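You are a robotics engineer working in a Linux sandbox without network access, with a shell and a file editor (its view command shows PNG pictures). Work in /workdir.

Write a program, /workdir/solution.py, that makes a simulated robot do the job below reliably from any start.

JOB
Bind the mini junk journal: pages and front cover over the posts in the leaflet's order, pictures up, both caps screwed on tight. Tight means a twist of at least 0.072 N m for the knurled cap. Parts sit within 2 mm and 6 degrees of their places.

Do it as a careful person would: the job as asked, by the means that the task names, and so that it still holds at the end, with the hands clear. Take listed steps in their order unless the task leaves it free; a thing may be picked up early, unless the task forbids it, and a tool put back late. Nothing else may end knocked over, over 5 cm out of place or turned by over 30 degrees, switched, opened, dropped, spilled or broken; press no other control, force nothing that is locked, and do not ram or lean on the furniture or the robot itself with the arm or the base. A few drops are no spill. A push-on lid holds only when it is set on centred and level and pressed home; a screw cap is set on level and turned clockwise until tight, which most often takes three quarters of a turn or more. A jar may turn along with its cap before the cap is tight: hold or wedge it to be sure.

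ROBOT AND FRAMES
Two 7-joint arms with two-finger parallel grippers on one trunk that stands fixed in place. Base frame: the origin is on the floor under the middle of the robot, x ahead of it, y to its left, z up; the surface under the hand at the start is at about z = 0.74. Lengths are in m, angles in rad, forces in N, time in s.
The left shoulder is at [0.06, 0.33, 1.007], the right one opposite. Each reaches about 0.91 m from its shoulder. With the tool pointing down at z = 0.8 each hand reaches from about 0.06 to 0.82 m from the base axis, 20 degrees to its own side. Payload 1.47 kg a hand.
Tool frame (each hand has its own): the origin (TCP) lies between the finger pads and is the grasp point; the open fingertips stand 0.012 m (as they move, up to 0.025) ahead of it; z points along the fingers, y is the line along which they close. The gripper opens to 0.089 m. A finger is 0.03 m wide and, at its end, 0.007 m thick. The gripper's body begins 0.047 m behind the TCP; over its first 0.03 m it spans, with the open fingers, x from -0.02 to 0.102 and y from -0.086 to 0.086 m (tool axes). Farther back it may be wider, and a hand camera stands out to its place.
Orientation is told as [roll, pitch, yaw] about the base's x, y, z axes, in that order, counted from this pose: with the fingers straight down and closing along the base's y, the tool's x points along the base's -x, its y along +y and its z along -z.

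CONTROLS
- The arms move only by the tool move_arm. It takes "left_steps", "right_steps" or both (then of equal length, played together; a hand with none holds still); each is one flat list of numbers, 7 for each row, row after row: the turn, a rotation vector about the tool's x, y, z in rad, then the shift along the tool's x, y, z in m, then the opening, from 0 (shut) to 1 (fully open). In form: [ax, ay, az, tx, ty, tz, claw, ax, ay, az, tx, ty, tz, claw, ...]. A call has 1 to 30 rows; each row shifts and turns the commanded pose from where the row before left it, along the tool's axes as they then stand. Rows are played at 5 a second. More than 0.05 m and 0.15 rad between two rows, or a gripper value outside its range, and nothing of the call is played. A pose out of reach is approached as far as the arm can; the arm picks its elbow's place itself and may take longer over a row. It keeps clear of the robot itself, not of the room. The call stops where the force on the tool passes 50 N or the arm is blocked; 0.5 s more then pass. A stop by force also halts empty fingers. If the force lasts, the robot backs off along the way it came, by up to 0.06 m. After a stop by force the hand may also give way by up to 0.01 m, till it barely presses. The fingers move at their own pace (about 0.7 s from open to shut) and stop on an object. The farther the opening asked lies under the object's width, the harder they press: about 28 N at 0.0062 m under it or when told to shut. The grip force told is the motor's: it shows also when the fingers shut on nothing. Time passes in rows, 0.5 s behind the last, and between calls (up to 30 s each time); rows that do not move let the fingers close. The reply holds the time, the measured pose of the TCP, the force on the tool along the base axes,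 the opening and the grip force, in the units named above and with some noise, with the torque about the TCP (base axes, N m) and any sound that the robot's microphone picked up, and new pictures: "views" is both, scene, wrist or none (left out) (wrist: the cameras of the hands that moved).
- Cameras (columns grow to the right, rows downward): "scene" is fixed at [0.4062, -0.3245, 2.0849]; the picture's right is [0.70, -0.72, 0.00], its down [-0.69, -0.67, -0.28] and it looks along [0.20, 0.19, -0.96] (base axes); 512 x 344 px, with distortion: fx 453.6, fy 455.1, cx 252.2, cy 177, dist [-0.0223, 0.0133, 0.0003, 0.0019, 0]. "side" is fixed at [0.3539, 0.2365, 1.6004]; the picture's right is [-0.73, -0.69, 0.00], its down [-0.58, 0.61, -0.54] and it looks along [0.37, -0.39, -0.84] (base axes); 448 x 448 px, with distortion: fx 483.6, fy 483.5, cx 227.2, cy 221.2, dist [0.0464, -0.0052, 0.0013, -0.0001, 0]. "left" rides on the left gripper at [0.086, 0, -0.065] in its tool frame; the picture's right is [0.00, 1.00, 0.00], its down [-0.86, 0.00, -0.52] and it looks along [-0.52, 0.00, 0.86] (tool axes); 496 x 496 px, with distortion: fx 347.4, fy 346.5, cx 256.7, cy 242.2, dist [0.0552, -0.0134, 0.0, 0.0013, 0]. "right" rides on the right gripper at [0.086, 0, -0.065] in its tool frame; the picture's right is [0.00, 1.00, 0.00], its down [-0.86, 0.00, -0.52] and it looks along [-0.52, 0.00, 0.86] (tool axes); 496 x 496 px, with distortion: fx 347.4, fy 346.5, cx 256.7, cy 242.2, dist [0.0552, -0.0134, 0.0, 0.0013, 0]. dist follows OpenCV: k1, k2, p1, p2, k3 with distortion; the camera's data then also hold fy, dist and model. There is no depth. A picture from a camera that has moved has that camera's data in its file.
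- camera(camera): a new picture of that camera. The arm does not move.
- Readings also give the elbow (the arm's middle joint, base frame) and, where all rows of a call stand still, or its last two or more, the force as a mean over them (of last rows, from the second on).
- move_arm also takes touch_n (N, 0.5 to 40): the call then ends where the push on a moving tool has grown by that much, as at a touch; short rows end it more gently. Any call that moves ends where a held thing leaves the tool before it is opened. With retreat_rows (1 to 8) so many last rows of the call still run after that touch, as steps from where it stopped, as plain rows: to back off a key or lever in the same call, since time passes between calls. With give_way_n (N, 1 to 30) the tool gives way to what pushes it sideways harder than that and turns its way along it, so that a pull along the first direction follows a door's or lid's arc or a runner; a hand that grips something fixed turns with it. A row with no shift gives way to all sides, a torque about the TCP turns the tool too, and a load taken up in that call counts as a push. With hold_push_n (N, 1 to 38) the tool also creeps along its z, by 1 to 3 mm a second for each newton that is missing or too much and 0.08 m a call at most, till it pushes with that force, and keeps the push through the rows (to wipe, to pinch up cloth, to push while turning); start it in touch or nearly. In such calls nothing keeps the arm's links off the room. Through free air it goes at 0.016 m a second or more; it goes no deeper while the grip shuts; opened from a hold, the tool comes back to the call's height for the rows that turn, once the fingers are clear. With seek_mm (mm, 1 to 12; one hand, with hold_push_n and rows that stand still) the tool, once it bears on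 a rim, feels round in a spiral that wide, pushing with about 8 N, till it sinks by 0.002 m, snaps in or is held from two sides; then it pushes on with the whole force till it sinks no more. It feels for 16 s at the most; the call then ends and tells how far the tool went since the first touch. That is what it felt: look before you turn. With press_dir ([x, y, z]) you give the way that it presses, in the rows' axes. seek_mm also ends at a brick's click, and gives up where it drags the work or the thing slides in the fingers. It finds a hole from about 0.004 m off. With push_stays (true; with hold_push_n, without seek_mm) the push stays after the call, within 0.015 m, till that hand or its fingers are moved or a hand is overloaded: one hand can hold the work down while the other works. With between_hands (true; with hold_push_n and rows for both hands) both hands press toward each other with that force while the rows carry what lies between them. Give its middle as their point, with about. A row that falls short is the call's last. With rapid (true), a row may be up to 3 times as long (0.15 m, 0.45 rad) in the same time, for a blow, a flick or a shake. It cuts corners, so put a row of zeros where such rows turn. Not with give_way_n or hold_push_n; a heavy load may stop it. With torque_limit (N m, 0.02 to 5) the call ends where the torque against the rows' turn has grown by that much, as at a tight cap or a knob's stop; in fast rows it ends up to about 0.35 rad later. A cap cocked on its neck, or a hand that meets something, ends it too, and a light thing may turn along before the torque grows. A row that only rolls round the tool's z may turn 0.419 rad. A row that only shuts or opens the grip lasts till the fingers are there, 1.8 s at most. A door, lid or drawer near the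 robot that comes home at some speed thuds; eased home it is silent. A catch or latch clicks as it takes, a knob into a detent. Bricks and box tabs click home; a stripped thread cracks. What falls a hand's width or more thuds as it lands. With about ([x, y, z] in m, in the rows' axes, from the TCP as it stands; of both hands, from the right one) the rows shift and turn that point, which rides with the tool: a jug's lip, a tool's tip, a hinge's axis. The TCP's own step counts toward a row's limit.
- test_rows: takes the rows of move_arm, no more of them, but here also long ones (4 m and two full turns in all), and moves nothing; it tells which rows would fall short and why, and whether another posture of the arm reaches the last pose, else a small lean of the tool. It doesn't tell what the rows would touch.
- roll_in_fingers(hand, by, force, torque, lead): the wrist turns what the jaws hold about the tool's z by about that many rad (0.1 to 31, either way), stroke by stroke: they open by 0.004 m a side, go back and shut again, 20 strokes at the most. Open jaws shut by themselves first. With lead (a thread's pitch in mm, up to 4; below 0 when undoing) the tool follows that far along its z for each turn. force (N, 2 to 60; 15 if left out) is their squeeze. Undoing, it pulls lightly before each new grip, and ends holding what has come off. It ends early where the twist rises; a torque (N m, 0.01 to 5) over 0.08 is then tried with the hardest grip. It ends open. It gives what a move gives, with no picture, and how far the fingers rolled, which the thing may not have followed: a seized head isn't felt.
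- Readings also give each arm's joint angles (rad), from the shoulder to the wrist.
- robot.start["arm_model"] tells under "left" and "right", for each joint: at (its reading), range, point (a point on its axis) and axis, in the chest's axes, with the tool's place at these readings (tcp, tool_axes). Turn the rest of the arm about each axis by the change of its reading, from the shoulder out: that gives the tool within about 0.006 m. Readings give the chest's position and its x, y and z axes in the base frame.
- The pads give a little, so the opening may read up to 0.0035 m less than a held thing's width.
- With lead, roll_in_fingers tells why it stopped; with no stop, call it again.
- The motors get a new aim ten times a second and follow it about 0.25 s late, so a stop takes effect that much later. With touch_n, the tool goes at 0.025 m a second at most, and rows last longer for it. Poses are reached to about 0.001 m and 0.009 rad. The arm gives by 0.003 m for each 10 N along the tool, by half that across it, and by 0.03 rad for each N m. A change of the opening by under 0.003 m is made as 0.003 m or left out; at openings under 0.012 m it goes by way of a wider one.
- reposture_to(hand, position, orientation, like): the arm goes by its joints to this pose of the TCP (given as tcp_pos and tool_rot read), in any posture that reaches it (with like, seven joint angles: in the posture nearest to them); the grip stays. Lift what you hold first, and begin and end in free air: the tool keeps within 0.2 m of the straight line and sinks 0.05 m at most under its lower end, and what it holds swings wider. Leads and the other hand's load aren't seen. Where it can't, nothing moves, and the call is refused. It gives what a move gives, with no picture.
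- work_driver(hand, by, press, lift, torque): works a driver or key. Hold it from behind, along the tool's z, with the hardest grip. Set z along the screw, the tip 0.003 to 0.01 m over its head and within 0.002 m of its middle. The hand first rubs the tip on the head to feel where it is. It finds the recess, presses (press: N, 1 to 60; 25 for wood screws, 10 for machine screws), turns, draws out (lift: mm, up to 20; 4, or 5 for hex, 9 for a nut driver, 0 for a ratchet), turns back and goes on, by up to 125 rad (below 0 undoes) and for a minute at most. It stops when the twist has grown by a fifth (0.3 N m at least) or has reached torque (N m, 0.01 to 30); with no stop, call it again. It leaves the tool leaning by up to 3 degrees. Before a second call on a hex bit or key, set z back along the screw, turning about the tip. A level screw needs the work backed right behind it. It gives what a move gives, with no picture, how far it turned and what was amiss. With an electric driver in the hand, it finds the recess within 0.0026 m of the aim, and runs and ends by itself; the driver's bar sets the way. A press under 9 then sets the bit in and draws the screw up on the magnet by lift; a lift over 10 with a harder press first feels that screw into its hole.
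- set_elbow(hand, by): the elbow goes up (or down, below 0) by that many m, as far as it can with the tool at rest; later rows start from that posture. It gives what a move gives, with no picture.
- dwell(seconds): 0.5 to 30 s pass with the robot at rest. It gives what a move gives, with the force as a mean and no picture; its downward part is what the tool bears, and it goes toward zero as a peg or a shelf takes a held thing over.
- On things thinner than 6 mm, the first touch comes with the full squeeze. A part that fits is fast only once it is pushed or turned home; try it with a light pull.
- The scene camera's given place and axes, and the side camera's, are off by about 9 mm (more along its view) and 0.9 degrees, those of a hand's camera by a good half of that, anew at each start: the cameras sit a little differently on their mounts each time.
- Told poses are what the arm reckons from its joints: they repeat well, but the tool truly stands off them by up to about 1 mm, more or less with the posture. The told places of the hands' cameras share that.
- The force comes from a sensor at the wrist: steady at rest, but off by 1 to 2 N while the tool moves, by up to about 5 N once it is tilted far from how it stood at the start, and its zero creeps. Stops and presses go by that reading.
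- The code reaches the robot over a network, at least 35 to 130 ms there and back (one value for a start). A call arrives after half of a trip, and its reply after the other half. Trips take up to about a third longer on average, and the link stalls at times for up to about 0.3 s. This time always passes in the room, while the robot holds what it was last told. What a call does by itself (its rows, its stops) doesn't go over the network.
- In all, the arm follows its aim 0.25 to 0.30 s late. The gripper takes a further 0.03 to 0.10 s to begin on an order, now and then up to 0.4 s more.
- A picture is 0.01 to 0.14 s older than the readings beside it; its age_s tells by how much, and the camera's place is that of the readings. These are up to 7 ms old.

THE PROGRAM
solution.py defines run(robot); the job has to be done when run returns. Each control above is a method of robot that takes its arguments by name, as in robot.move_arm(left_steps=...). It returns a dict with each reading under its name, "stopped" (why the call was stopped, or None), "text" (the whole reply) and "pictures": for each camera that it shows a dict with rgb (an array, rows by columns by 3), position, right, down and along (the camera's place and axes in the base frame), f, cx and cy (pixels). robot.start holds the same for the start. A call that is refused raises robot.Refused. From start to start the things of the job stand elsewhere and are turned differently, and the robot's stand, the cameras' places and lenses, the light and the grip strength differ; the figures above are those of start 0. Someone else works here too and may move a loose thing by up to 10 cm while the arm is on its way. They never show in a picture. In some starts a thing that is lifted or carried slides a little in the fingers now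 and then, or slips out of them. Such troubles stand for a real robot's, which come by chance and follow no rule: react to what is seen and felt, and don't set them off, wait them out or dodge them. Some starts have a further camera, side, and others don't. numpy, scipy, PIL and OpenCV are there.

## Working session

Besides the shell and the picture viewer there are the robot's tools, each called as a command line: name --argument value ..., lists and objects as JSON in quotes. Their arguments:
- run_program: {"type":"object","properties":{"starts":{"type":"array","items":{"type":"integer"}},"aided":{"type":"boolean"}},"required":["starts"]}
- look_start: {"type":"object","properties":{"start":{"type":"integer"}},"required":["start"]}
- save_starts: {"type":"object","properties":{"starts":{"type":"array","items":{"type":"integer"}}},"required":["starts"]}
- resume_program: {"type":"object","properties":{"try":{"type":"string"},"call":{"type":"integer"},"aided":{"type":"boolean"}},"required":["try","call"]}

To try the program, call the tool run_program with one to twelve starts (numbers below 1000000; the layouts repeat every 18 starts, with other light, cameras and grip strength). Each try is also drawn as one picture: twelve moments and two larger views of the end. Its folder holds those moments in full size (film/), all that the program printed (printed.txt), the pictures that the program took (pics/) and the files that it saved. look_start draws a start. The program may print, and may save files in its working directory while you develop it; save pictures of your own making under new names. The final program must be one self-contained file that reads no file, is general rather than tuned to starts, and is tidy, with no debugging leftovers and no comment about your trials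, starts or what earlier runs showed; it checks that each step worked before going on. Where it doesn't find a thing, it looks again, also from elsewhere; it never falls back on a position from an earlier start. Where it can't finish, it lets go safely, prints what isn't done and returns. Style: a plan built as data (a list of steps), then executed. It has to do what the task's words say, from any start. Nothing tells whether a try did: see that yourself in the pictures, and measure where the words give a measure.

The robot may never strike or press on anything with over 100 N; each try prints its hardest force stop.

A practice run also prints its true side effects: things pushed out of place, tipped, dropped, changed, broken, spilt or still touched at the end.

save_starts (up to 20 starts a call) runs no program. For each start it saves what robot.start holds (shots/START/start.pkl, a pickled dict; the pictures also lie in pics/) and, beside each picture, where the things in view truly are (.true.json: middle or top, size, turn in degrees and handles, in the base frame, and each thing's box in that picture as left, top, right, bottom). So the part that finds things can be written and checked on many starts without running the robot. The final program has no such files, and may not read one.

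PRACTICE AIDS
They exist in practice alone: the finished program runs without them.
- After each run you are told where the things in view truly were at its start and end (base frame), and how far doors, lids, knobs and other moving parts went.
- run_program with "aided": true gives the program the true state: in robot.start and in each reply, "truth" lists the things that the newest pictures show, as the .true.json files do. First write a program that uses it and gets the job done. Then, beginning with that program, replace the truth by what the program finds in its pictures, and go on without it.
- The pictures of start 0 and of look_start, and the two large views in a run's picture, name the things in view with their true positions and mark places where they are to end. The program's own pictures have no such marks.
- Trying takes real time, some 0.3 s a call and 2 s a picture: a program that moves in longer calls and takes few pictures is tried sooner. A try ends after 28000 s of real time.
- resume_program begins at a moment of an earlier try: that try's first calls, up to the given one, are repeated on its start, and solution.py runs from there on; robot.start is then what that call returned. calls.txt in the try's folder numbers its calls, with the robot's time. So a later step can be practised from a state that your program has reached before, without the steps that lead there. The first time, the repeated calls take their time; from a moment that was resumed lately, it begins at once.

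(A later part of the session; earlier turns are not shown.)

```bash
cd /workdir; ls; wc -l src/*; cat build.sh; cat src/a_head.py src/e_run.py src/z_dev.py
```

```text
body.py
body2.py
build.sh
common.py
dv.py
ed.py
fit0.py
lib0.py
m.py
mkx.py
mont.py
p.py
pics
runs
shots
sol_019.py
solution.py
src
start0
stress_cap.py
t1.py
t10.py
t11.py
t12.py
t13.py
t14.py
t15.py
t2.py
t3.py
t4.py
t5.py
t6.py
t7.py
t8.py
t9.py
tr.py
v
x004.npy
x1.py
x2.py
  173 src/a_head.py
  524 src/b_vision.py
  197 src/c_arm.py
  639 src/d_job.py
   53 src/e_run.py
   39 src/z_dev.py
 1625 total
#!/bin/bash
cd /workdir
if [ "$1" = final ]; then cat src/[a-e]_*.py | grep -v '# dev$' > solution.py; else cat src/[a-e]_*.py src/z_dev.py > solution.py; fi
python3 -c "import ast;ast.parse(open('solution.py').read())" && wc -l solution.py
"""Binds the mini junk journal.

The hands survey the table, calibrate their cameras on a page and read the leaflet.  From
that a plan (a list of steps) is built, and then carried out with a check after every step.
Lengths are in m, angles in rad, poses are 4 x 4 matrices in the base frame.
"""
from dataclasses import dataclass
from itertools import combinations, product

import cv2
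import numpy as np
from scipy.ndimage import gaussian_filter1d, maximum_filter
from scipy.optimize import least_squares
from scipy.spatial.transform import Rotation

# ---------------------------------------------------------------- the kit and the robot

TABLE_Z = 0.74
BOARD_HEIGHT, RISER_HEIGHT = 0.007, 0.018               # of the drying boards
HOLES = np.array([[-0.019, 0.03], [-0.019, -0.03]])     # also the posts, in a sheet's frame
HOLE_RADIUS = 0.0028
BAND_EDGE = -0.011                                      # the back cover's spine band ends here
LABEL = (0.008, 0.002)                                  # the middle of the front cover's label
POST_TIPS = np.c_[HOLES, [0.021, 0.021]]                # in the back cover's frame
POST_PROFILE = [(0.0024, -0.006), (0.0024, -0.0007), (0.0017, 0.0)]     # radius, height over tip
POST_WIDTH = 0.0048
CAP_WIDTH = 0.0128                                      # and as high; its frame lies in its middle
THREAD_TRAVEL, THREAD_TURN = 0.0027, 24.0               # from setting a cap on to its seat
CAP_PROFILE = [(0.0058, -0.0064), (0.0064, -0.0058), (0.0064, 0.0042), (0.0056, 0.0054), (0.002, 0.006)]

# log(red / green) and log(blue / green), with the table top as white
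COLOURS = {"blue": (-0.32, 0.35), "green": (-0.44, -0.41), "purple": (0.30, 0.47),
           "pink": (0.46, 0.15), "yellow": (0.15, -0.89), "brown": (0.32, -0.32),
           "maroon": (0.60, 0.04), "brass": (0.24, -0.95)}
PAGE_COLOURS = ("blue", "green", "pink", "purple", "yellow")

FULL_OPENING = 0.0888
FULL_STRETCH = 0.646
DEFLECTION = 0.008          # how far a gripped thing may pull the tool off its aim
TRAVEL_Z = TABLE_Z + 0.11
FINGER_HALF_WIDTH = 0.015
CAMERA_PLACE = np.array([0.086, 0.0, -0.065])
CAMERA_TILT = 0.544
HAND_CORNERS = np.array([(0.115, 0.05, -0.05), (0.115, -0.05, -0.05), (0.115, 0.05, -0.1), (0.115, -0.05, -0.1),
                         (0.02, 0.086, -0.047), (0.02, -0.086, -0.047), (0.015, 0.0, 0.02)])
TOOL_DOWN = np.diag([-1.0, 1.0, -1.0])
UP = np.array([0.0, 0.0, 1.0])

# ---------------------------------------------------------------- the way of working

ATTEMPTS = 12
LEANS = (0.3, 0.45, 0.6, 0.75)
GRIP_DEPTH = 0.004          # how far the fingers reach below a sheet that lies on risers
CAP_GRIP_HEIGHT = 0.0017    # how far they stay above what a cap stands on
CARRY_LIFT = 0.032
SHEET_OPENING = 0.074
SIDE_PLAY = 0.011           # how much wider than a thing the fingers open
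TIPPING_LEAN = 1.0          # a fallen cap is taken from above, and set down at this lean
TIPPING_HOLD = (0.0, 0.009)                             # lean, and how far the pads stand off the cap
CAP_HOLDS = [(lean, 0.0) for lean in (0.0, *LEANS, 0.88, 1.0)] + [TIPPING_HOLD, (0.0, 0.012), (0.0, -0.012)]
STROKE = 2.0
DRAWING_TORQUE = 0.11       # N m; a cap is drawn up with this twist ...
PROOF_TORQUE = 0.082        # ... and must then stand this one (tight is 0.072)
WORK_AREA = np.array([(x, y, 0) for x in np.linspace(-0.046, 0.046, 9) for y in np.linspace(-0.056, 0.056, 11)])
COVER_AREA = WORK_AREA * (0.61, 0.86, 1)
TIPPING_AREA = np.array([(x, y, 0.0) if x > -0.05 else (x, 2 * y, 0.026)        # under the leaning hand
                         for x in np.linspace(-0.2, 0.025, 19) for y in np.linspace(-0.025, 0.025, 7)])
THREADING_OFFSETS = 0.0007 * np.array([(0, 0), (0, 0), (0, 1), (0, -1), (1, 0), (-1, 0)])

# turn from the arm's bearing, lean, distance, and offset of the point that is looked at
CALIBRATION_VIEWS = [(0, 0.4, 0.25, (0, 0)), (0, 0.4, 0.15, (0, 0)), (0, 0.4, 0.17, (-0.04, 0.04)),
                     (0, 0.4, 0.17, (-0.04, -0.04)), (0.8, 0.3, 0.16, (0, 0)), (-0.8, 0.3, 0.16, (0, 0)),
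                     (0, 0.15, 0.16, (0, 0)), (0, 0.8, 0.17, (0, 0))]


class Trouble(Exception):
    """A step did not work out; it may be tried again."""


@dataclass
class Sheet:
    """A page or a cover.  Its frame lies in the middle of its top face, with y along the
    spine and the holes toward -x."""
    name: str
    colour: str
    width: float
    length: float
    thickness: float
    pose: np.ndarray = None

    def distance(self, points):
        """How far the points are from the sheet, seen from above."""
        local = np.abs(apply(np.linalg.inv(self.pose), points))
        return np.maximum(local[..., 0] - self.width / 2, local[..., 1] - self.length / 2)


@dataclass(eq=False)
class Cap:
    """A loose cap.  One that lies has its head toward its frame's x."""
    pose: np.ndarray
    attitude: str = "upright"       # or "lying", or "upside down"

    @property
    def place(self):
        return self.pose[:3, 3]

    def distance(self, points):
        return np.linalg.norm((points - self.place)[..., :2], axis=-1) - CAP_WIDTH / 2


# ---------------------------------------------------------------- geometry

def frame(rotation=np.eye(3), position=(0.0, 0.0, 0.0)):
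    pose = np.eye(4)
    pose[:3, :3], pose[:3, 3] = rotation, position
    return pose


def turn(vector):
    return cv2.Rodrigues(np.asarray(vector, float))[0]


def turn_vector(rotation):
    return Rotation.from_matrix(rotation).as_rotvec()


def nudge(six):
    return frame(turn(six[3:]), six[:3])


def offset_of(pose):
    """The shift and the turn of a pose as six numbers; `nudge` does the reverse."""
    return np.r_[pose[:3, 3], turn_vector(pose[:3, :3])]


def flat_pose(x, y, z, yaw):
    return frame(turn(UP * yaw), (x, y, z))


def shifted(pose, offset):
    return frame(pose[:3, :3], pose[:3, 3] + offset)


def apply(pose, points):
    return np.asarray(points) @ pose[:3, :3].T + pose[:3, 3]


def yaw_of(pose):
    return np.arctan2(pose[1, 0], pose[0, 0])


def tilt_of(pose):
    return np.arccos(np.clip(pose[2, 2], -1.0, 1.0))


def wrap(angle):
    return (angle + np.pi) % (2 * np.pi) - np.pi


def direction(heading):
    return np.array([np.cos(heading), np.sin(heading), 0.0])


def gap(a, b):
    """Horizontal distance of two points."""
    return float(np.hypot(a[0] - b[0], a[1] - b[1]))


def ring(count):
    angles = np.linspace(0, 2 * np.pi, count, endpoint=False)
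    return np.c_[np.cos(angles), np.sin(angles), np.zeros(count)]



# ---------------------------------------------------------------- the plan

@dataclass
class Step:
    what: str
    action: callable
    arguments: tuple = ()


def preparation(binder):
    return [*(Step(f"calibrate the {arm.side} camera", binder.calibrate, (arm,)) for arm in binder.arms),
            Step("read the leaflet", binder.study_leaflet),
            Step("find the parts", binder.survey)]


def binding(binder):
    sheets = [binder.pages[colour] for colour in binder.leaflet.order] + [binder.front]
    return [Step("lay the back cover within reach of both hands", binder.lay_out_journal, (0,)),
            *(Step(f"put the {sheet.name} over the posts", binder.add_sheet, (sheet,)) for sheet in sheets),
            Step("set the first cap on its post", binder.set_cap, (0,)),
            Step("screw the first cap tight", binder.screw_cap, (0,)),
            Step("turn the journal round", binder.lay_out_journal, (1,)),
            Step("set the second cap on its post", binder.set_cap, (1,)),
            Step("screw the second cap tight", binder.screw_cap, (1,)),
            Step("see that cover and caps are in place", binder.look_over),
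            Step("draw the hands clear", binder.clear_hands)]


def execute(plan, binder):
    """Carries out the steps, each with several attempts.  Returns those that are not done."""
    for index, step in enumerate(plan):
        for _ in range(ATTEMPTS):
            try:
                note("==", step.what)  # dev
                step.action(*step.arguments)
                break
            except Trouble as trouble:
                print(f"{step.what}: {trouble}")
                binder.let_go_safely()
        else:
            return plan[index:]
    return []


def run(robot):
    binder = Binder(robot)
    left_over = execute(preparation(binder), binder)
    if left_over:
        print("Not done: the journal is not bound; could not " + left_over[0].what + ".")
        return
    left_over = execute(binding(binder), binder)
    print("Not done: " + "; ".join(step.what for step in left_over) + "." if left_over else "The journal is bound.")

# dev only
import pickle as _pk, traceback as _tb
_NOTES, _LOG, _N = [], [], [0, 0.0]
def _fmt(a):
    if isinstance(a, np.ndarray) and a.shape == (4, 4):
        return "<%.4f %.4f %.4f %.1f>" % (*a[:3, 3], np.degrees(yaw_of(a)))
    if isinstance(a, (list, np.ndarray)) and np.ndim(a):
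        return "[" + " ".join(_fmt(v) for v in a) + "]"
    if isinstance(a, (float, np.floating, np.ndarray)):
        return "%.4f" % a if abs(a) < 0.1 else "%.3f" % a if abs(a) < 1 else "%.1f" % a
    return str(a)
def note(*a):
    _NOTES.append("%d %.0fs " % tuple(_N) + " ".join(_fmt(v) for v in a))
_print = print
def print(*a):
    note("!!", *a); _print(*a)
class _Spy:
    def __init__(s, r): s.r = r; s.start = r.start; s.Refused = r.Refused
    def __getattr__(s, k):
        def f(**kw):
            out = getattr(s.r, k)(**kw); _N[0] += 1; _N[1] = out.get("time", 0)
            if out.get("stopped") and "as much as was asked" not in out["stopped"]: note("STOP", out["stopped"][:150])
            _LOG.append((_N[0], k, {a: b for a, b in kw.items() if not a.endswith("steps")}, {a: b for a, b in out.items() if a != "text"}))
            return out
        return f
_run = run
_B = []
_init = Binder.__init__
def _init2(s, r): _init(s, r); _B.append(s)
Binder.__init__ = _init2
def run(robot):
    try:
        _run(_Spy(robot))
    except Exception:
        note(_tb.format_exc()); _print(_tb.format_exc()[-400:])
    finally:
        open("notes.txt", "w").write("\n".join(_NOTES) + "\n")
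        _pk.dump({"log": _LOG, "mounts": {a.side: a.mount for a in _B[0].arms}, "start": {k: v for k, v in robot.start.items() if k != "pictures"}}, open("log.pkl", "wb"))
```

```bash
cd /workdir; cat src/b_vision.py
```

```text
# ---------------------------------------------------------------- pictures

class View:
    """A picture of a hand camera.  `mount` corrects the camera's told place, `cast` its colours."""

    def __init__(self, picture, mount, cast):
        self.rgb = np.asarray(picture["rgb"], np.float32)
        u, _, v = np.linalg.svd(np.array([picture[k] for k in ("right", "down", "along")]).T)
        self.told = frame(u @ v, picture["position"])
        self.mount = mount
        self.focal = np.array([picture["f"], picture.get("fy", picture["f"])])
        self.centre = np.array([picture["cx"], picture["cy"]])
        self.lens = np.array(picture.get("dist", np.zeros(5)), float)
        white = self._white(cast)
        balanced = (cv2.GaussianBlur(self.rgb, (0, 0), 0.9) + 1) / white
        self.yellowness = (self.rgb / white @ (0, 2, -2)).astype(np.float32)
        logs = np.log(balanced)
        self.chroma = np.dstack([logs[..., 0] - logs[..., 1], logs[..., 2] - logs[..., 1]])
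        self.saturation = np.linalg.norm(self.chroma, axis=2)
        self.brightness = balanced.max(axis=2)
        self.clear = self._not_fingers()

    def _white(self, cast):
        tint, level = tints_and_levels(self.rgb)
        grey = (np.abs(tint - cast).max(axis=1) < 0.12) & (level > 0.5 * np.percentile(level, 95))
        if grey.sum() < 100:
            return np.exp(cast) * np.percentile(level, 95)
        return np.exp(np.median(tint[grey], axis=0)) * np.percentile(level[grey], 75)

    def _not_fingers(self):
        dark = ((self.brightness < 0.33) & (self.saturation < 0.25)) | (self.brightness < 0.13)
        dark = cv2.morphologyEx(dark.astype(np.uint8), cv2.MORPH_OPEN, np.ones((5, 5)))
        _, labels = cv2.connectedComponents(dark)
        fingers = np.isin(labels, labels[-1][labels[-1] > 0]).astype(np.uint8)
        clear = 1 - cv2.dilate(fingers, np.ones((9, 9)))
        clear[:3], clear[-3:], clear[:, :3], clear[:, -3:] = 0, 0, 0, 0
        return clear.astype(np.float32)

    @property
    def pose(self):
        return self.told @ self.mount

    @property
    def eye(self):
        return self.pose[:3, 3]

    def project(self, points, mount=None):
        pose = self.pose if mount is None else self.told @ mount
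        local = (points - pose[:3, 3]) @ pose[:3, :3]
        depth = np.maximum(local[..., 2], 1e-3)
        x, y = np.clip(local[..., 0] / depth, -1.5, 1.5), np.clip(local[..., 1] / depth, -1.5, 1.5)
        k1, k2, p1, p2, k3 = self.lens
        r = x * x + y * y
        gain = 1 + r * (k1 + r * (k2 + r * k3))
        bent = np.stack([x * gain + 2 * p1 * x * y + p2 * (r + 2 * x * x),
                         y * gain + 2 * p2 * x * y + p1 * (r + 2 * y * y)], axis=-1)
        return bent * self.focal + self.centre

    def ray(self, pixel):
        bent = ((np.asarray(pixel, float) - self.centre) / self.focal).reshape(1, 1, 2)
        ray = self.pose[:3, :3] @ np.r_[cv2.undistortPoints(bent, np.eye(3), self.lens).ravel(), 1]
        return ray / np.linalg.norm(ray)

    def likeness(self, colour):
        """How much each pixel looks like the colour, 0 to 1."""
        if colour == "table":
            return ramp(self.saturation, 0.2, 0.12) * ramp(self.brightness, 0.35, 0.45)
        a, b = COLOURS[colour]
        off = np.abs(wrap(np.arctan2(self.chroma[..., 1], self.chroma[..., 0]) - np.arctan2(b, a)))
        slack = {"brown": 0.14, "maroon": 0.2, "pink": 0.22, "yellow": 0.2, "brass": 0.25}
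        slack = slack.get(colour, 0.35)
        like = ramp(off, 1.4 * slack, 0.6 * slack)
        like *= ramp(self.saturation / np.hypot(a, b), 0.35, 0.55)
        if colour == "brown":
            like *= ramp(self.brightness, 0.85, 0.7)
        return like.astype(np.float32)

    def on_level(self, point, height):
        """The point at this height that is seen in the same place."""
        return point + (self.eye - point) * (height - point[2]) / (self.eye[2] - point[2])

    def sample(self, image, points):
        return lookup(image, self.project(points))


def tints_and_levels(rgb):
    pixels = np.asarray(rgb, np.float32)[::4, ::4].reshape(-1, 3) + 1
    return np.log(pixels) - np.log(pixels).mean(axis=1, keepdims=True), pixels.mean(axis=1)


def colour_cast(picture):
    """The tint of the table top, from a picture that mostly shows it."""
    tint, level = tints_and_levels(picture["rgb"])
    return np.median(tint[level > np.percentile(level, 60)], axis=0)


def ramp(values, zero, one):
    return np.clip((values - zero) / (one - zero), 0.0, 1.0)


def lookup(image, pixels, how=cv2.INTER_LINEAR):
    grid = pixels.astype(np.float32)
    if grid.ndim == 2:
        return cv2.remap(image, grid[None], None, how)[0]
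    return cv2.remap(image, grid, None, how)


def plane_grid(centre, radius, step):
    """A level square of points; rows run along x and columns along y."""
    span = np.arange(-round(radius / step), round(radius / step) + 1) * step
    x, y = np.meshgrid(span, span, indexing="ij")
    return np.dstack([x + centre[0], y + centre[1], np.full_like(x, centre[2])])


# ---------------------------------------------------------------- finding things roughly

def search_sheet(view, sheet, centre, radius, allowed=None):
    """Best match of the sheet's coloured rectangle on the level of `centre`: (score, pose)."""
    step = 0.002
    grid = plane_grid(centre, radius + 0.06, step)
    clear = view.sample(view.clear, grid)
    own = view.sample(view.likeness(sheet.colour), grid) * clear
    band = view.sample(view.likeness("maroon"), grid) * clear * (sheet.colour == "brown")
    pale = view.sample(ramp(view.saturation, 0.34, 0.24), grid) * clear
    inside = np.hypot(*(grid[..., :2] - centre[:2]).transpose(2, 0, 1)) <= radius
    if allowed is not None:
        inside &= allowed(grid)
    inside &= cv2.blur(own, (21, 21)) > 0.15
    if not inside.any():
        return 0.0, None
    rows, cols = np.nonzero(inside)
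    window = np.s_[max(rows.min() - 33, 0):rows.max() + 34, max(cols.min() - 33, 0):cols.max() + 34]
    grid, clear, own, band, pale, inside = (a[window] for a in (grid, clear, own, band, pale, inside))

    def share(image, mask):
        kernel = mask.astype(np.float32) / mask.sum()
        seen = cv2.filter2D(clear, -1, kernel, borderType=cv2.BORDER_CONSTANT)
        return cv2.filter2D(image, -1, kernel, borderType=cv2.BORDER_CONSTANT) / np.maximum(seen, 0.7)

    patch = plane_grid((0, 0, 0), 0.066, step)
    best = (0.0, None)
    for yaw in np.arange(0, 2 * np.pi if sheet.colour == "brown" else np.pi, np.pi / 30):
        x, y, _ = (patch @ turn(UP * yaw)).transpose(2, 0, 1)
        out = np.maximum(np.abs(x) - sheet.width / 2, np.abs(y) - sheet.length / 2)
        if sheet.name == "back cover":
            score = (0.6 * share(own, (out < 0) & (x > BAND_EDGE)) - 0.3
                     + 0.7 * share(band, (out < 0) & (x < BAND_EDGE)))
        else:
            score = share(own - band, out < 0)
        if sheet.name == "front cover":
            off_label = np.maximum(np.abs(x - LABEL[0]) - 0.015, np.abs(y - LABEL[1]) - 0.005)
            beside = share(own, (off_label > 0.002) & (out < 0) & (np.abs(y) < 0.016))
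            score += 0.4 * np.minimum(share(pale, off_label < -0.001), beside) - 0.15
        score = (score - 0.7 * share(own + band, (out > 0.001) & (out < 0.009))) * inside
        index = np.unravel_index(np.argmax(score), score.shape)
        if score[index] > best[0]:
            best = (float(score[index]), flat_pose(*grid[index], yaw))
    return best


def search_caps(view, centre, radius):
    """Places on the level of `centre` where a brass thing of a cap's size is seen."""
    step = 0.001
    grid = plane_grid(centre, radius + 0.02, step)
    clear = view.sample(view.clear, grid)
    brass = view.sample(view.likeness("brass"), grid) * clear > 0.5
    brass = cv2.morphologyEx(brass.astype(np.uint8), cv2.MORPH_CLOSE, np.ones((3, 3)))
    brass = cv2.morphologyEx(brass, cv2.MORPH_OPEN, np.ones((3, 3)))
    count, labels, stats, _ = cv2.connectedComponentsWithStats(brass)
    found = []
    for label in range(1, count):
        if 70 < stats[label, cv2.CC_STAT_AREA] < 420:
            cells = np.argwhere(labels == label)
            short, long = sorted(cv2.minAreaRect(cells.astype(np.float32))[1])
            place = grid[labels == label].mean(axis=0)
            if short > 8 and long < 30 and gap(place, centre) < radius:
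                found.append(place)
    return sorted(found, key=lambda place: gap(place, centre))


# ---------------------------------------------------------------- fitting shapes to edges

def sheet_edges(sheet, eye):
    """Points of the outline as seen from `eye` (the sheet's frame), with outward normals."""
    points, normals = [], []
    for nx, ny, count in ((1, 0, 26), (-1, 0, 26), (0, 1, 16), (0, -1, 16)):
        normal = np.array([nx, ny, 0.0])
        middle = normal * (sheet.width / 2, sheet.length / 2, 0)
        if (eye - middle) @ normal > 0:
            middle[2] = -sheet.thickness
        along = np.array([ny * sheet.width, nx * sheet.length, 0])
        points.append(middle + np.linspace(-0.46, 0.46, count)[:, None] * along)
        normals.append(np.tile(normal, (count, 1)))
    normals = np.vstack(normals)
    return np.vstack(points), np.cross(UP, normals), normals


def hole_edges():
    normals = np.vstack([ring(14)] * 2)
    points = np.repeat(np.c_[HOLES, [0, 0]], 14, axis=0) + HOLE_RADIUS * normals
    return points, np.cross(UP, normals), -normals


def round_edges(profile, base, eye, with_foot=True):
    """The silhouette of an upright turned part, as points, tangents and outward normals."""
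    rims = np.vstack([base + radius * ring(48) + UP * height for radius, height in profile])
    look = (base - eye) / np.linalg.norm(base - eye)
    across = np.linalg.svd(look[None])[2][1:]
    rays = rims - eye
    seen = (rays @ across.T) / (rays @ look)[:, None]
    hull = cv2.convexHull((seen * 1e3).astype(np.float32), returnPoints=False).ravel()
    points, tangents = [], []
    for i, j in zip(hull, np.roll(hull, -1)):
        if with_foot or max(i, j) >= 48:
            side = rims[j] - rims[i]
            count = max(1, round(np.linalg.norm(side) / 0.0008))
            points += [rims[i] + side * (k + 0.5) / count for k in range(count)]
            tangents += [side / np.linalg.norm(side)] * count
    points, tangents = np.array(points), np.array(tangents)
    normals = np.cross(tangents, look)
    normals *= np.sign(np.sum(normals * (points - points.mean(axis=0)), axis=1))[:, None]
    return points, tangents, normals


def joined(*edge_sets):
    return tuple(np.vstack(parts) for parts in zip(*edge_sets))


@dataclass
class Edges:
    """Model points (in a thing's frame) matched with edges of one picture."""
    view: View
    points: np.ndarray
    pixels: np.ndarray
    normals: np.ndarray
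    found: np.ndarray
    visible: np.ndarray

    def misses(self, pose, mount=None):
        pixels = self.view.project(apply(pose, self.points), mount)
        return np.sum((pixels - self.pixels) * self.normals, axis=1)

    def support(self, pose, within=0.8, halo=0.0):
        """The share of the visible outline that lies on an edge, or `halo` pixels inside one."""
        hits = self.found & (np.abs(self.misses(pose) + halo) < within)
        return hits.sum() / max(self.visible.sum(), len(hits) / 2)


def match_edges(view, model, pose, reach, mask=None):
    """Looks across the outline for the strongest edge within `reach` pixels; with `mask`,
    for the place where that mask ends."""
    points, tangents, outward = model(apply(np.linalg.inv(pose), view.eye))
    pixels = view.project(apply(pose, points))
    along = view.project(apply(pose, points + 1e-4 * tangents)) - pixels
    along /= np.maximum(np.linalg.norm(along, axis=1, keepdims=True), 1e-9)
    normals = along[:, ::-1] * (1, -1)
    away = view.project(apply(pose, points + 1e-4 * outward)) - pixels
    normals *= np.where(np.sum(normals * away, axis=1) < 0, -1, 1)[:, None]
    steps = np.arange(-reach - 2, reach + 2.01, 0.5)
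    lines = pixels[:, None] + steps[None, :, None] * normals[:, None]
    image = view.rgb if mask is None else mask
    profiles = sum(lookup(image, lines + k * along[:, None], cv2.INTER_CUBIC) for k in (-1, 0, 1)) / 3
    if mask is None:
        strength = np.linalg.norm(gaussian_filter1d(profiles, 1.5, axis=1, order=1), axis=2)
    else:
        strength = -100 * gaussian_filter1d(profiles, 3, axis=1, order=1)
    peak = 4 + np.argmax(strength[:, 4:-4], axis=1)
    before, top, after = (strength[np.arange(len(peak)), peak + k] for k in (-1, 0, 1))
    offset = steps[peak] + np.clip(0.25 * (before - after) / np.minimum(before - 2 * top + after, -1e-6), -1, 1)
    edge = pixels + offset[:, None] * normals
    visible = lookup(view.clear, pixels) > 0.9
    found = visible & (top >= np.maximum(before, after)) & (top > (1.0 if mask is None else 3.0))
    return Edges(view, points, edge, normals, found & (lookup(view.clear, edge) > 0.9), visible)


def solve_pose(edges, pose, prior, slack, scale):
    """The pose that fits the edges best, held to `prior` as loosely as `slack` (six values)."""
    slack = np.asarray(slack)
    x = offset_of(np.linalg.inv(prior) @ pose)
    for _ in range(6):
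        misses = edges.misses(prior @ nudge(x))
        slopes = np.array([edges.misses(prior @ nudge(x + d)) - misses for d in np.eye(6) * 1e-6]).T / 1e-6
        weights = edges.found / (1 + (misses / scale) ** 2) / scale ** 2
        matrix = slopes.T @ (slopes * weights[:, None]) + np.diag(slack ** -2.0)
        x -= np.linalg.solve(matrix, slopes.T @ (weights * misses) + x / slack ** 2)
    return prior @ nudge(x)


def fit(view, model, pose, slack, reaches, mask=None):
    """Fits a model from coarse to fine: (pose, edges)."""
    prior = pose
    for reach in reaches:
        edges = match_edges(view, model, pose, reach, mask)
        pose = solve_pose(edges, pose, prior, slack, max(0.35 if mask is None else 1.0, reach / 5))
    return pose, edges


LYING = (0.02, 0.02, 0.02, 0.002, 0.002, 0.2)       # level, at any height
ON_LEVEL = (0.02, 0.02, 1e-5, 1e-4, 1e-4, 0.2)      # level, at a known height
SLIDING = (0.002, 0.002, 1e-5, 1e-4, 1e-4, 1e-4)    # only shifted a little on its level
LOOSE = (0.02, 0.02, 0.02, 0.15, 0.15, 0.2)         # may also be tilted


def sheet_model(sheet):
    def model(eye):
        outline = sheet_edges(sheet, eye)
        return outline if sheet.name == "back cover" else joined(outline, hole_edges())
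    return model


def sheet_mask(view, sheet):
    mask = view.likeness(sheet.colour)
    return np.maximum(mask, view.likeness("maroon")) if sheet.name == "back cover" else mask


def hole_contrast(view, pose):
    """How plainly the holes (or posts) show at their places."""
    contrast = 0.0
    for hole in np.c_[HOLES, [0, 0]]:
        inner, outer = (np.log(view.sample(view.rgb, apply(pose, hole + r * ring(16))) + 10)
                        for r in (0.0018, 0.0045))
        contrast += np.linalg.norm(inner - np.median(outer, axis=0), axis=1).mean()
        contrast -= np.linalg.norm(outer - np.median(outer, axis=0), axis=1).mean()
    return contrast


def lace_share(view, sheet):
    """How much of the sheet's top face is pale, as the lace on its picture side is."""
    points = plane_grid((0, 0, 0), 1.0, 0.025) * (0.016, 0.042, 0) + (0.008, 0, 0)
    saturation = view.sample(view.saturation, apply(sheet.pose, points))
    return np.mean(saturation < 0.6 * np.median(saturation))


def fit_sheet(view, sheet, pose, slack, either_way=True):
    """Refines a rough pose of a sheet by its outline and holes: (pose, edges)."""
    pose, _ = fit(view, lambda eye: sheet_edges(sheet, eye), pose, slack, (20, 12, 6, 4),
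                  sheet_mask(view, sheet))
    pose, _ = fit(view, lambda eye: sheet_edges(sheet, eye), pose, slack, (3, 2))
    other_way = pose @ flat_pose(0, 0, 0, np.pi)
    if either_way and sheet.colour in PAGE_COLOURS and hole_contrast(view, other_way) > hole_contrast(view, pose):
        pose = other_way
    return fit(view, sheet_model(sheet), pose, slack, (2, 1.5))


def post_tips(journal):
    """The tips of the posts, for the pose of the back cover."""
    return apply(journal, POST_TIPS)


def posts_model(posts):
    return lambda eye: joined(*(round_edges(POST_PROFILE, POST_TIPS[post], eye, False) for post in posts))


def cap_model(attitude="upright"):
    rotation = turn((0, {"upright": 0, "lying": np.pi / 2, "upside down": np.pi}[attitude], 0))
    return lambda eye: tuple(part @ rotation.T for part in round_edges(CAP_PROFILE, np.zeros(3), eye @ rotation))


def fit_cap(view, cap):
    """Refines the pose of a cap on its level.  Returns the share of its outline that is found."""
    slack = (*ON_LEVEL[:5], 0.2 if cap.attitude == "lying" else 1e-4)
    cap.pose, edges = fit(view, cap_model(cap.attitude), cap.pose, slack, (6, 3, 2, 2), view.yellowness)
    return edges.support(cap.pose, halo=np.clip(-np.median(edges.misses(cap.pose)), 0.0, 1.2))


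def knurl_heading(view, place):
    """The direction of the ridges on top of a cap that lies."""
    patch = np.log(view.sample(view.rgb, plane_grid(place + UP * 0.0055, 0.003, 0.0002)).sum(axis=2) + 30)
    along_x, along_y = np.gradient(patch)
    return np.angle(np.sum((along_x + 1j * along_y) ** 2)) / 2 + np.pi / 2


def recognise_cap(view, place):
    """Tells from above what a cap rests on and whether it stands or lies; None if it is no cap."""
    on_table = view.sample(view.likeness("table"), place + 0.012 * ring(24)).mean() > 0.3
    guesses = []
    for level in (0.0,) if on_table else (BOARD_HEIGHT, RISER_HEIGHT):
        middle = view.on_level(place, TABLE_Z + level + CAP_WIDTH / 2)
        heading = knurl_heading(view, middle)
        guesses += [Cap(flat_pose(*middle, heading))]
        guesses += [Cap(flat_pose(*middle, heading + swing), "lying") for swing in (0, np.pi)]
    scores = [fit_cap(view, guess) + 0.08 * (guess.attitude == "upright") for guess in guesses]
    note("recognise", scores, guesses[np.argmax(scores)].pose)  # dev
    return guesses[np.argmax(scores)] if max(scores) > 0.55 else None


def tell_ends_apart(view, cap):
    """Corrects which end of the cap is its head, by whether the end in view shows the dark bore."""
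    eye, lying = apply(np.linalg.inv(cap.pose), view.eye), cap.attitude == "lying"
    end = cap.pose @ frame(turn((0, np.sign(eye[0]) * np.pi / 2 * lying, 0)))
    middles = plane_grid(UP * 0.006, 0.002 if lying else 0.001, 0.0005).reshape(-1, 1, 3)
    inner, outer = (view.sample(view.rgb, apply(end, middles + radius * ring(16))).sum(axis=2)
                    for radius in (0.0015, 0.0043))
    bore = np.percentile(np.log((outer + 10) / (inner + 10)), 25, axis=1).max() > 0.3
    if not lying:
        cap.attitude = "upside down" if bore else "upright"
    elif abs(eye[0]) > 0.35 * eye[2] and bore == (eye[0] > 0):
        cap.pose = cap.pose @ flat_pose(0, 0, 0, np.pi)


def fit_small(view, model, pose, span, slack):
    """Fits a small model from the likeliest places within `span` of the pose: (pose, support)."""
    edges = match_edges(view, model, pose, 1)
    offsets = plane_grid((0, 0, 0), span, 0.0002)
    pixels = view.project(apply(pose, edges.points) + offsets.reshape(-1, 1, 3))
    logs = np.log(view.rgb + 20)
    contrast = np.linalg.norm(lookup(logs, pixels + edges.normals) - lookup(logs, pixels - edges.normals), axis=2)
    score = np.sqrt(contrast).mean(axis=1).reshape(offsets.shape[:2])
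    peaks = score == maximum_filter(score, 5)
    starts = [np.zeros(3), *offsets[peaks][np.argsort(-score[peaks])[:3]]]
    fits = [fit(view, model, shifted(pose, start), slack, (2, 1.5, 1.5)) for start in starts]
    fitted, edges = max(fits, key=lambda f: f[1].support(f[0]) - 0.3 * gap(f[0][:3, 3], pose[:3, 3]) / span)
    return fitted, edges.support(fitted)


def solve_mount(matches, pose, mount):
    """The camera's mount, and the pose of a sheet on a known level, that explain all views."""
    def unpack(x):
        return pose @ flat_pose(x[6], x[7], 0, x[8]), mount @ nudge(x[:6])

    def misses(x):
        return np.concatenate([m.misses(*unpack(x))[m.found] for m in matches] + [x[:6] / 0.02])
    return unpack(least_squares(misses, np.zeros(9), loss="soft_l1", f_scale=0.3, x_scale=1e-3).x)


# ---------------------------------------------------------------- the leaflet and the table

def colour_spots(view, colour):
    """Patches of full colour in a picture, as (ray, solid angle)."""
    full = view.saturation > 0.7 * np.hypot(*COLOURS[colour])
    mask = ((view.likeness(colour) * view.clear > 0.5) & full).astype(np.uint8)
    mask = cv2.morphologyEx(mask, cv2.MORPH_CLOSE, np.ones((3, 3)))
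    _, _, stats, middles = cv2.connectedComponentsWithStats(mask)
    spots = []
    for area, middle in zip(stats[1:, cv2.CC_STAT_AREA], middles[1:]):
        if area > 60:
            ray = view.ray(middle)
            spots.append((ray, area * (ray @ view.pose[:3, 2]) ** 3 / view.focal.prod()))
    return spots


def printed_pages(first, second, colour):
    """Where both views see a patch of the colour that stands above the table: (area, place)."""
    for (ray_a, size_a), (ray_b, size_b) in product(colour_spots(first, colour), colour_spots(second, colour)):
        a, b = np.linalg.lstsq(np.c_[ray_a, -ray_b], second.eye - first.eye, rcond=None)[0]
        on_a, on_b = first.eye + a * ray_a, second.eye + b * ray_b
        small, large = sorted((size_a * a * a, size_b * b * b))
        if (np.linalg.norm(on_a - on_b) < 0.008 and 0.25 < a < 0.9 and on_a[2] > TABLE_Z + 0.04
                and max(0.0005, large / 2) < small < 0.004):
            yield small, (on_a + on_b) / 2


@dataclass
class Leaflet:
    order: list
    middle: np.ndarray
    normal: np.ndarray

    def room(self, points):
        """How far the points are in front of the leaflet."""
        offset = points - self.middle
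        return np.where(np.linalg.norm(offset[..., :2], axis=-1) < 0.3, offset @ self.normal, 1.0)


def read_leaflet(first, second):
    """Each cell of the leaflet shows the page to add large and in full colour."""
    places = {}
    for colour in PAGE_COLOURS:
        prints = list(printed_pages(first, second, colour))
        if not prints:
            return None
        places[colour] = max(prints, key=lambda found: found[0])[1]
    points = np.array(list(places.values()))
    middle = points.mean(axis=0)
    normal = np.linalg.svd(points - middle)[2][2]
    normal *= np.sign(normal @ (first.eye - middle))
    if np.abs((points - middle) @ normal).max() > 0.008 or np.linalg.norm(points - middle, axis=1).max() > 0.25:
        return None
    top, rightward = points[:, 2].max(), np.cross(UP, normal)
    order = sorted(places, key=lambda colour: (places[colour][2] < top - 0.04, places[colour] @ rightward))
    return Leaflet(order, middle, normal)


class Table:
    """A map of the table top, made from pictures that look down on it."""
    STEP = 0.003

    def __init__(self, views, leaflet=None):
        self.grid = plane_grid((0.7, -0.1, TABLE_Z + 0.008), 0.6, self.STEP)
        bare = np.any([view.sample(view.likeness("table") * view.clear, self.grid) > 0.5 for view in views], axis=0)
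        _, labels, stats, _ = cv2.connectedComponentsWithStats(
            cv2.morphologyEx(bare.astype(np.uint8), cv2.MORPH_OPEN, np.ones((15, 15))))
        if len(stats) < 2:
            raise Trouble("the table is not in sight")
        largest = labels == 1 + np.argmax(stats[1:, cv2.CC_STAT_AREA])
        top = cv2.fillConvexPoly(np.zeros(bare.shape, np.uint8), cv2.convexHull(cv2.findNonZero(largest.astype(np.uint8))), 1)
        self.inland = self._distances(top)
        self.top = (top > 0) & (leaflet is None or leaflet.room(self.grid) > 0)
        specks = cv2.morphologyEx((~bare).astype(np.uint8), cv2.MORPH_OPEN, np.ones((3, 3)))
        self.free = self.top & (specks == 0)
        self.distance = self._distances(self.free) - self._distances(~self.free)

    def _distances(self, mask):
        return cv2.distanceTransform(mask.astype(np.uint8), cv2.DIST_L2, 5) * self.STEP

    def _cells(self, points):
        cells = np.rint((points[..., :2] - self.grid[0, 0, :2]) / self.STEP).astype(int)
        return tuple(np.moveaxis(np.clip(cells, 0, len(self.grid) - 1), -1, 0))

    def covers(self, points):
        return self.top[self._cells(points)] & (self.from_edge(points) > 0.008)

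    def room(self, points):
        """The distance to the nearest fixed thing, below 0 inside it."""
        return self.distance[self._cells(points)]

    def from_edge(self, points):
        return self.inland[self._cells(points)]

    def forget(self, thing, margin):
        """Takes a loose thing off the map."""
        taken = ~(self.free | (self.top & (thing.distance(self.grid) < margin)))
        self.free = cv2.morphologyEx(taken.astype(np.uint8), cv2.MORPH_OPEN, np.ones((3, 3))) == 0
        self.distance = self._distances(self.free) - self._distances(~self.free)
```

```bash
cd /workdir; cat src/c_arm.py
```

```text
# ---------------------------------------------------------------- the arms

def tool_rotation(heading, lean):
    """The camera is on the side of `heading`, and the fingers lean that way."""
    return turn(UP * (heading + np.pi)) @ turn((0, lean, 0)) @ TOOL_DOWN


def heading_of(pose):
    return np.arctan2(pose[0, 1], -pose[1, 1])


def fingertip(opening):
    """How far the fingertips stand ahead of the TCP."""
    return np.sqrt(0.055 ** 2 - ((opening - 0.019) / 2) ** 2) - 0.0302


def grip_pose(point, heading, lean, width):
    """The tool's pose for a grip over `point`, with the fingers reaching down to its height."""
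    rotation = tool_rotation(heading, lean)
    heel = rotation @ (-FINGER_HALF_WIDTH, 0, fingertip(width))
    lead = min(FINGER_HALF_WIDTH, 0.0025 / max(np.tan(lean), 0.01))
    return frame(rotation, point - heel - lead * direction(heading))


def camera_pose(point, heading, lean, distance):
    """The tool's pose from which its camera looks straight at `point`."""
    rotation = tool_rotation(heading, lean)
    along = np.array([-np.sin(CAMERA_TILT), 0, np.cos(CAMERA_TILT)])
    return frame(rotation, point - rotation @ (CAMERA_PLACE + distance * along))


def overhead_pose(point, heading, lean, slant):
    """The tool's pose with its camera closely over `point`, or short of it by the angle `slant`."""
    rotation = tool_rotation(heading, lean)
    height = 0.033 + (rotation @ (CAMERA_PLACE - (-FINGER_HALF_WIDTH, 0, 0.02)))[2]
    return frame(rotation, point + height * (UP - np.tan(slant) * direction(heading)) - rotation @ CAMERA_PLACE)


def backed(pose, distance=0.07):
    return shifted(pose, -distance * pose[:3, 2])


def raised_to(pose, height):
    return shifted(pose, UP * max(height - pose[2, 3], 0.0))


def finger_points(pose, opening):
    """Points on the fingers' surface, near their ends."""
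    return apply(pose, [(x, side * (opening / 2 + share * (0.007 + 0.3 * back)), fingertip(opening) - back)
                        for x in (-FINGER_HALF_WIDTH, 0, FINGER_HALF_WIDTH) for side in (-1, 1)
                        for share in (0, 1) for back in (0, 0.01, 0.02, 0.035)])


class Arm:
    """An arm with its gripper and camera.  `aim` is the pose that was last commanded."""

    def __init__(self, robot, side):
        self.robot, self.side, self.reading = robot, side, robot.start
        model = robot.start["arm_model"][side]
        chest = frame(np.array(robot.start["chest axes"]).T, robot.start["chest position"])
        self.rest_angles, self.limits = np.array(model["at"]), np.array(model["range"])
        self.pivots, self.axes = apply(chest, model["point"]), np.array(model["axis"]) @ chest[:3, :3].T
        self.rest_pose = frame(self.pose[:3, :3], apply(chest, model["tcp"]))
        self.shoulder = self.pivots[0]
        self.aim, self.trust = self.pose, 1
        self.opening = FULL_OPENING
        self.mount, self.cast = np.eye(4), None
        self.parked = False

    def read(self, name):
        return np.array(self.reading[f"{self.side}_{name}"])

    @property
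    def pose(self):
        return frame(Rotation.from_euler("xyz", self.read("tool_rot")).as_matrix() @ TOOL_DOWN, self.read("tcp_pos"))

    @property
    def width(self):
        return float(self.read("grip_width"))

    def bearing(self, point):
        return np.arctan2(point[1] - self.shoulder[1], point[0] - self.shoulder[0])

    def stretch(self, pose):
        """The distance from the shoulder to the wrist that the pose asks for."""
        offset = pose[:3, 3] - 0.247 * pose[:3, 2] - self.shoulder
        along = offset @ pose[:3, 2]
        return np.hypot(np.linalg.norm(offset - along * pose[:3, 2]) - 0.076, along)

    def forward(self, angles):
        """The tool's pose and its Jacobian at these joint angles."""
        link, axes, pivots = np.eye(4), [], []
        for axis, pivot, change in zip(self.axes, self.pivots, angles - self.rest_angles):
            axes.append(link[:3, :3] @ axis)
            pivots.append(apply(link, pivot))
            rotation = turn(axis * change)
            link = link @ frame(rotation, pivot - rotation @ pivot)
        pose = link @ self.rest_pose
        return pose, np.vstack([np.cross(axes, pose[:3, 3] - pivots).T, 0.3 * np.transpose(axes)])

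    def posture(self, pose):
        """Joint angles for the pose, with the elbow up and the wrist not wound."""
        bearing, sense = self.bearing(pose[:3, 3]), np.sign(self.axes[0, 2])
        angles = np.array([sense * bearing, 0.3, 0, 1.5, 0, 1.2, sense * wrap(bearing - heading_of(pose))])
        for iteration in range(100):
            reached, jacobian = self.forward(angles)
            error = np.r_[pose[:3, 3] - reached[:3, 3], 0.3 * turn_vector(pose[:3, :3] @ reached[:3, :3].T)]
            inverse = jacobian.T @ np.linalg.inv(jacobian @ jacobian.T + 1e-4 * np.eye(6))
            wish = -0.3 * angles * np.array([0, 0, 1, 0, 0, 0, 0]) * (iteration < 60)
            change = inverse @ error + wish - inverse @ jacobian @ wish
            angles += change * min(1.0, 0.3 / max(np.abs(change).max(), 1e-9))
            angles = np.clip(angles, self.limits[:, 0] + 0.03, self.limits[:, 1] - 0.03)
        return angles

    def is_at(self, pose, within):
        miss = offset_of(np.linalg.inv(pose) @ self.pose)
        return np.linalg.norm(miss[:3]) < within and np.linalg.norm(miss[3:]) < 10 * within

    def play(self, steps, options):
        """Plays steps (turn and shift) in as few calls as may be, up to a stop."""
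        rows = [[*step, min(self.opening / FULL_OPENING, 1.0)] for step in steps]
        for first in range(0, len(rows), 30):
            numbers = [float(value) for row in rows[first:first + 30] for value in row]
            self.reading = self.robot.move_arm(**{f"{self.side}_steps": numbers}, **options)
            if self.reading["stopped"]:
                return

    def move(self, pose, opening=None, stride=0.04, twist=0.14, rest=0, within=0.003, **options):
        """Moves in a straight line.  Tells whether the tool got there."""
        self.parked = False
        self.opening = self.opening if opening is None else opening
        shift, spin = np.split(offset_of(np.linalg.inv(self.aim) @ pose), 2)
        count = int(max(np.linalg.norm(shift) / stride, np.linalg.norm(spin) / twist)) + 1
        steps = [np.r_[spin, turn(-spin * k / count) @ shift] / count for k in range(count)]
        self.play(steps + [np.zeros(6)] * rest, options)
        pressing = "hold_push_n" in options
        if not (pressing or self.reading["stopped"] or self.is_at(pose, within)):
            self.play([np.zeros(6)] * 3, options)
        if pressing or self.reading["stopped"] or not self.is_at(pose, within):
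            self.aim, self.trust = self.pose, 1
            return False
        self.aim = pose
        return True

    def go(self, pose, opening=None, **options):
        if not self.move(pose, opening, **options):
            raise Trouble(self.reading["stopped"] or f"the {self.side} arm fell short of a pose")

    def set_opening(self, opening):
        self.go(self.aim, opening, rest=2, within=DEFLECTION)

    def rise(self, height):
        if self.aim[2, 3] < height - 0.002:
            self.go(raised_to(self.aim, height))

    def travel(self, pose):
        """Goes to the pose through the free air above the table, into an easy posture."""
        self.rise(TRAVEL_Z)
        self.parked = False
        above = raised_to(pose, TRAVEL_Z)
        orientation = Rotation.from_matrix(above[:3, :3] @ TOOL_DOWN).as_euler("xyz")
        try:
            self.reading = self.robot.reposture_to(hand=self.side, position=above[:3, 3].tolist(),
                                                   orientation=orientation.tolist(), like=self.posture(above).tolist())
        except self.robot.Refused as refusal:
            note("reposture refused", refusal)  # dev
            self.go(above)
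        else:
            if self.reading["stopped"] or np.linalg.norm(self.pose[:3, 3] - above[:3, 3]) > 0.004:
                self.aim, self.trust = self.pose, 1
                raise Trouble(self.reading["stopped"] or f"the {self.side} arm fell short of a pose")
            self.aim, self.trust = above, 5
        if above[2, 3] > pose[2, 3]:
            self.go(pose)

    def carry(self, pose):
        """Goes straight to the pose, or by way of a new posture where the joints run out."""
        if not self.move(pose, stride=0.025, twist=0.1):
            if self.reading["stopped"]:
                raise Trouble(self.reading["stopped"])
            note("carry short")  # dev
            self.travel(pose)

    def look(self, pose=None, opening=None):
        """Takes a picture at rest, and takes the drift out of `aim`."""
        self.go(self.aim if pose is None else pose, opening, rest=3, views="wrist")
        self.trust += 1
        self.aim = self.aim @ nudge(offset_of(np.linalg.inv(self.aim) @ self.pose) * max(1 / self.trust, 0.2))
        picture = self.reading["pictures"][self.side]
        self.cast = colour_cast(picture) if self.cast is None else self.cast
        return View(picture, self.mount, self.cast)

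    def park(self):
        if not self.parked:
            self.travel(frame(tool_rotation(0, 0.2), (0.4, 1.3 * self.shoulder[1], 1.0)))
            self.parked = True
```

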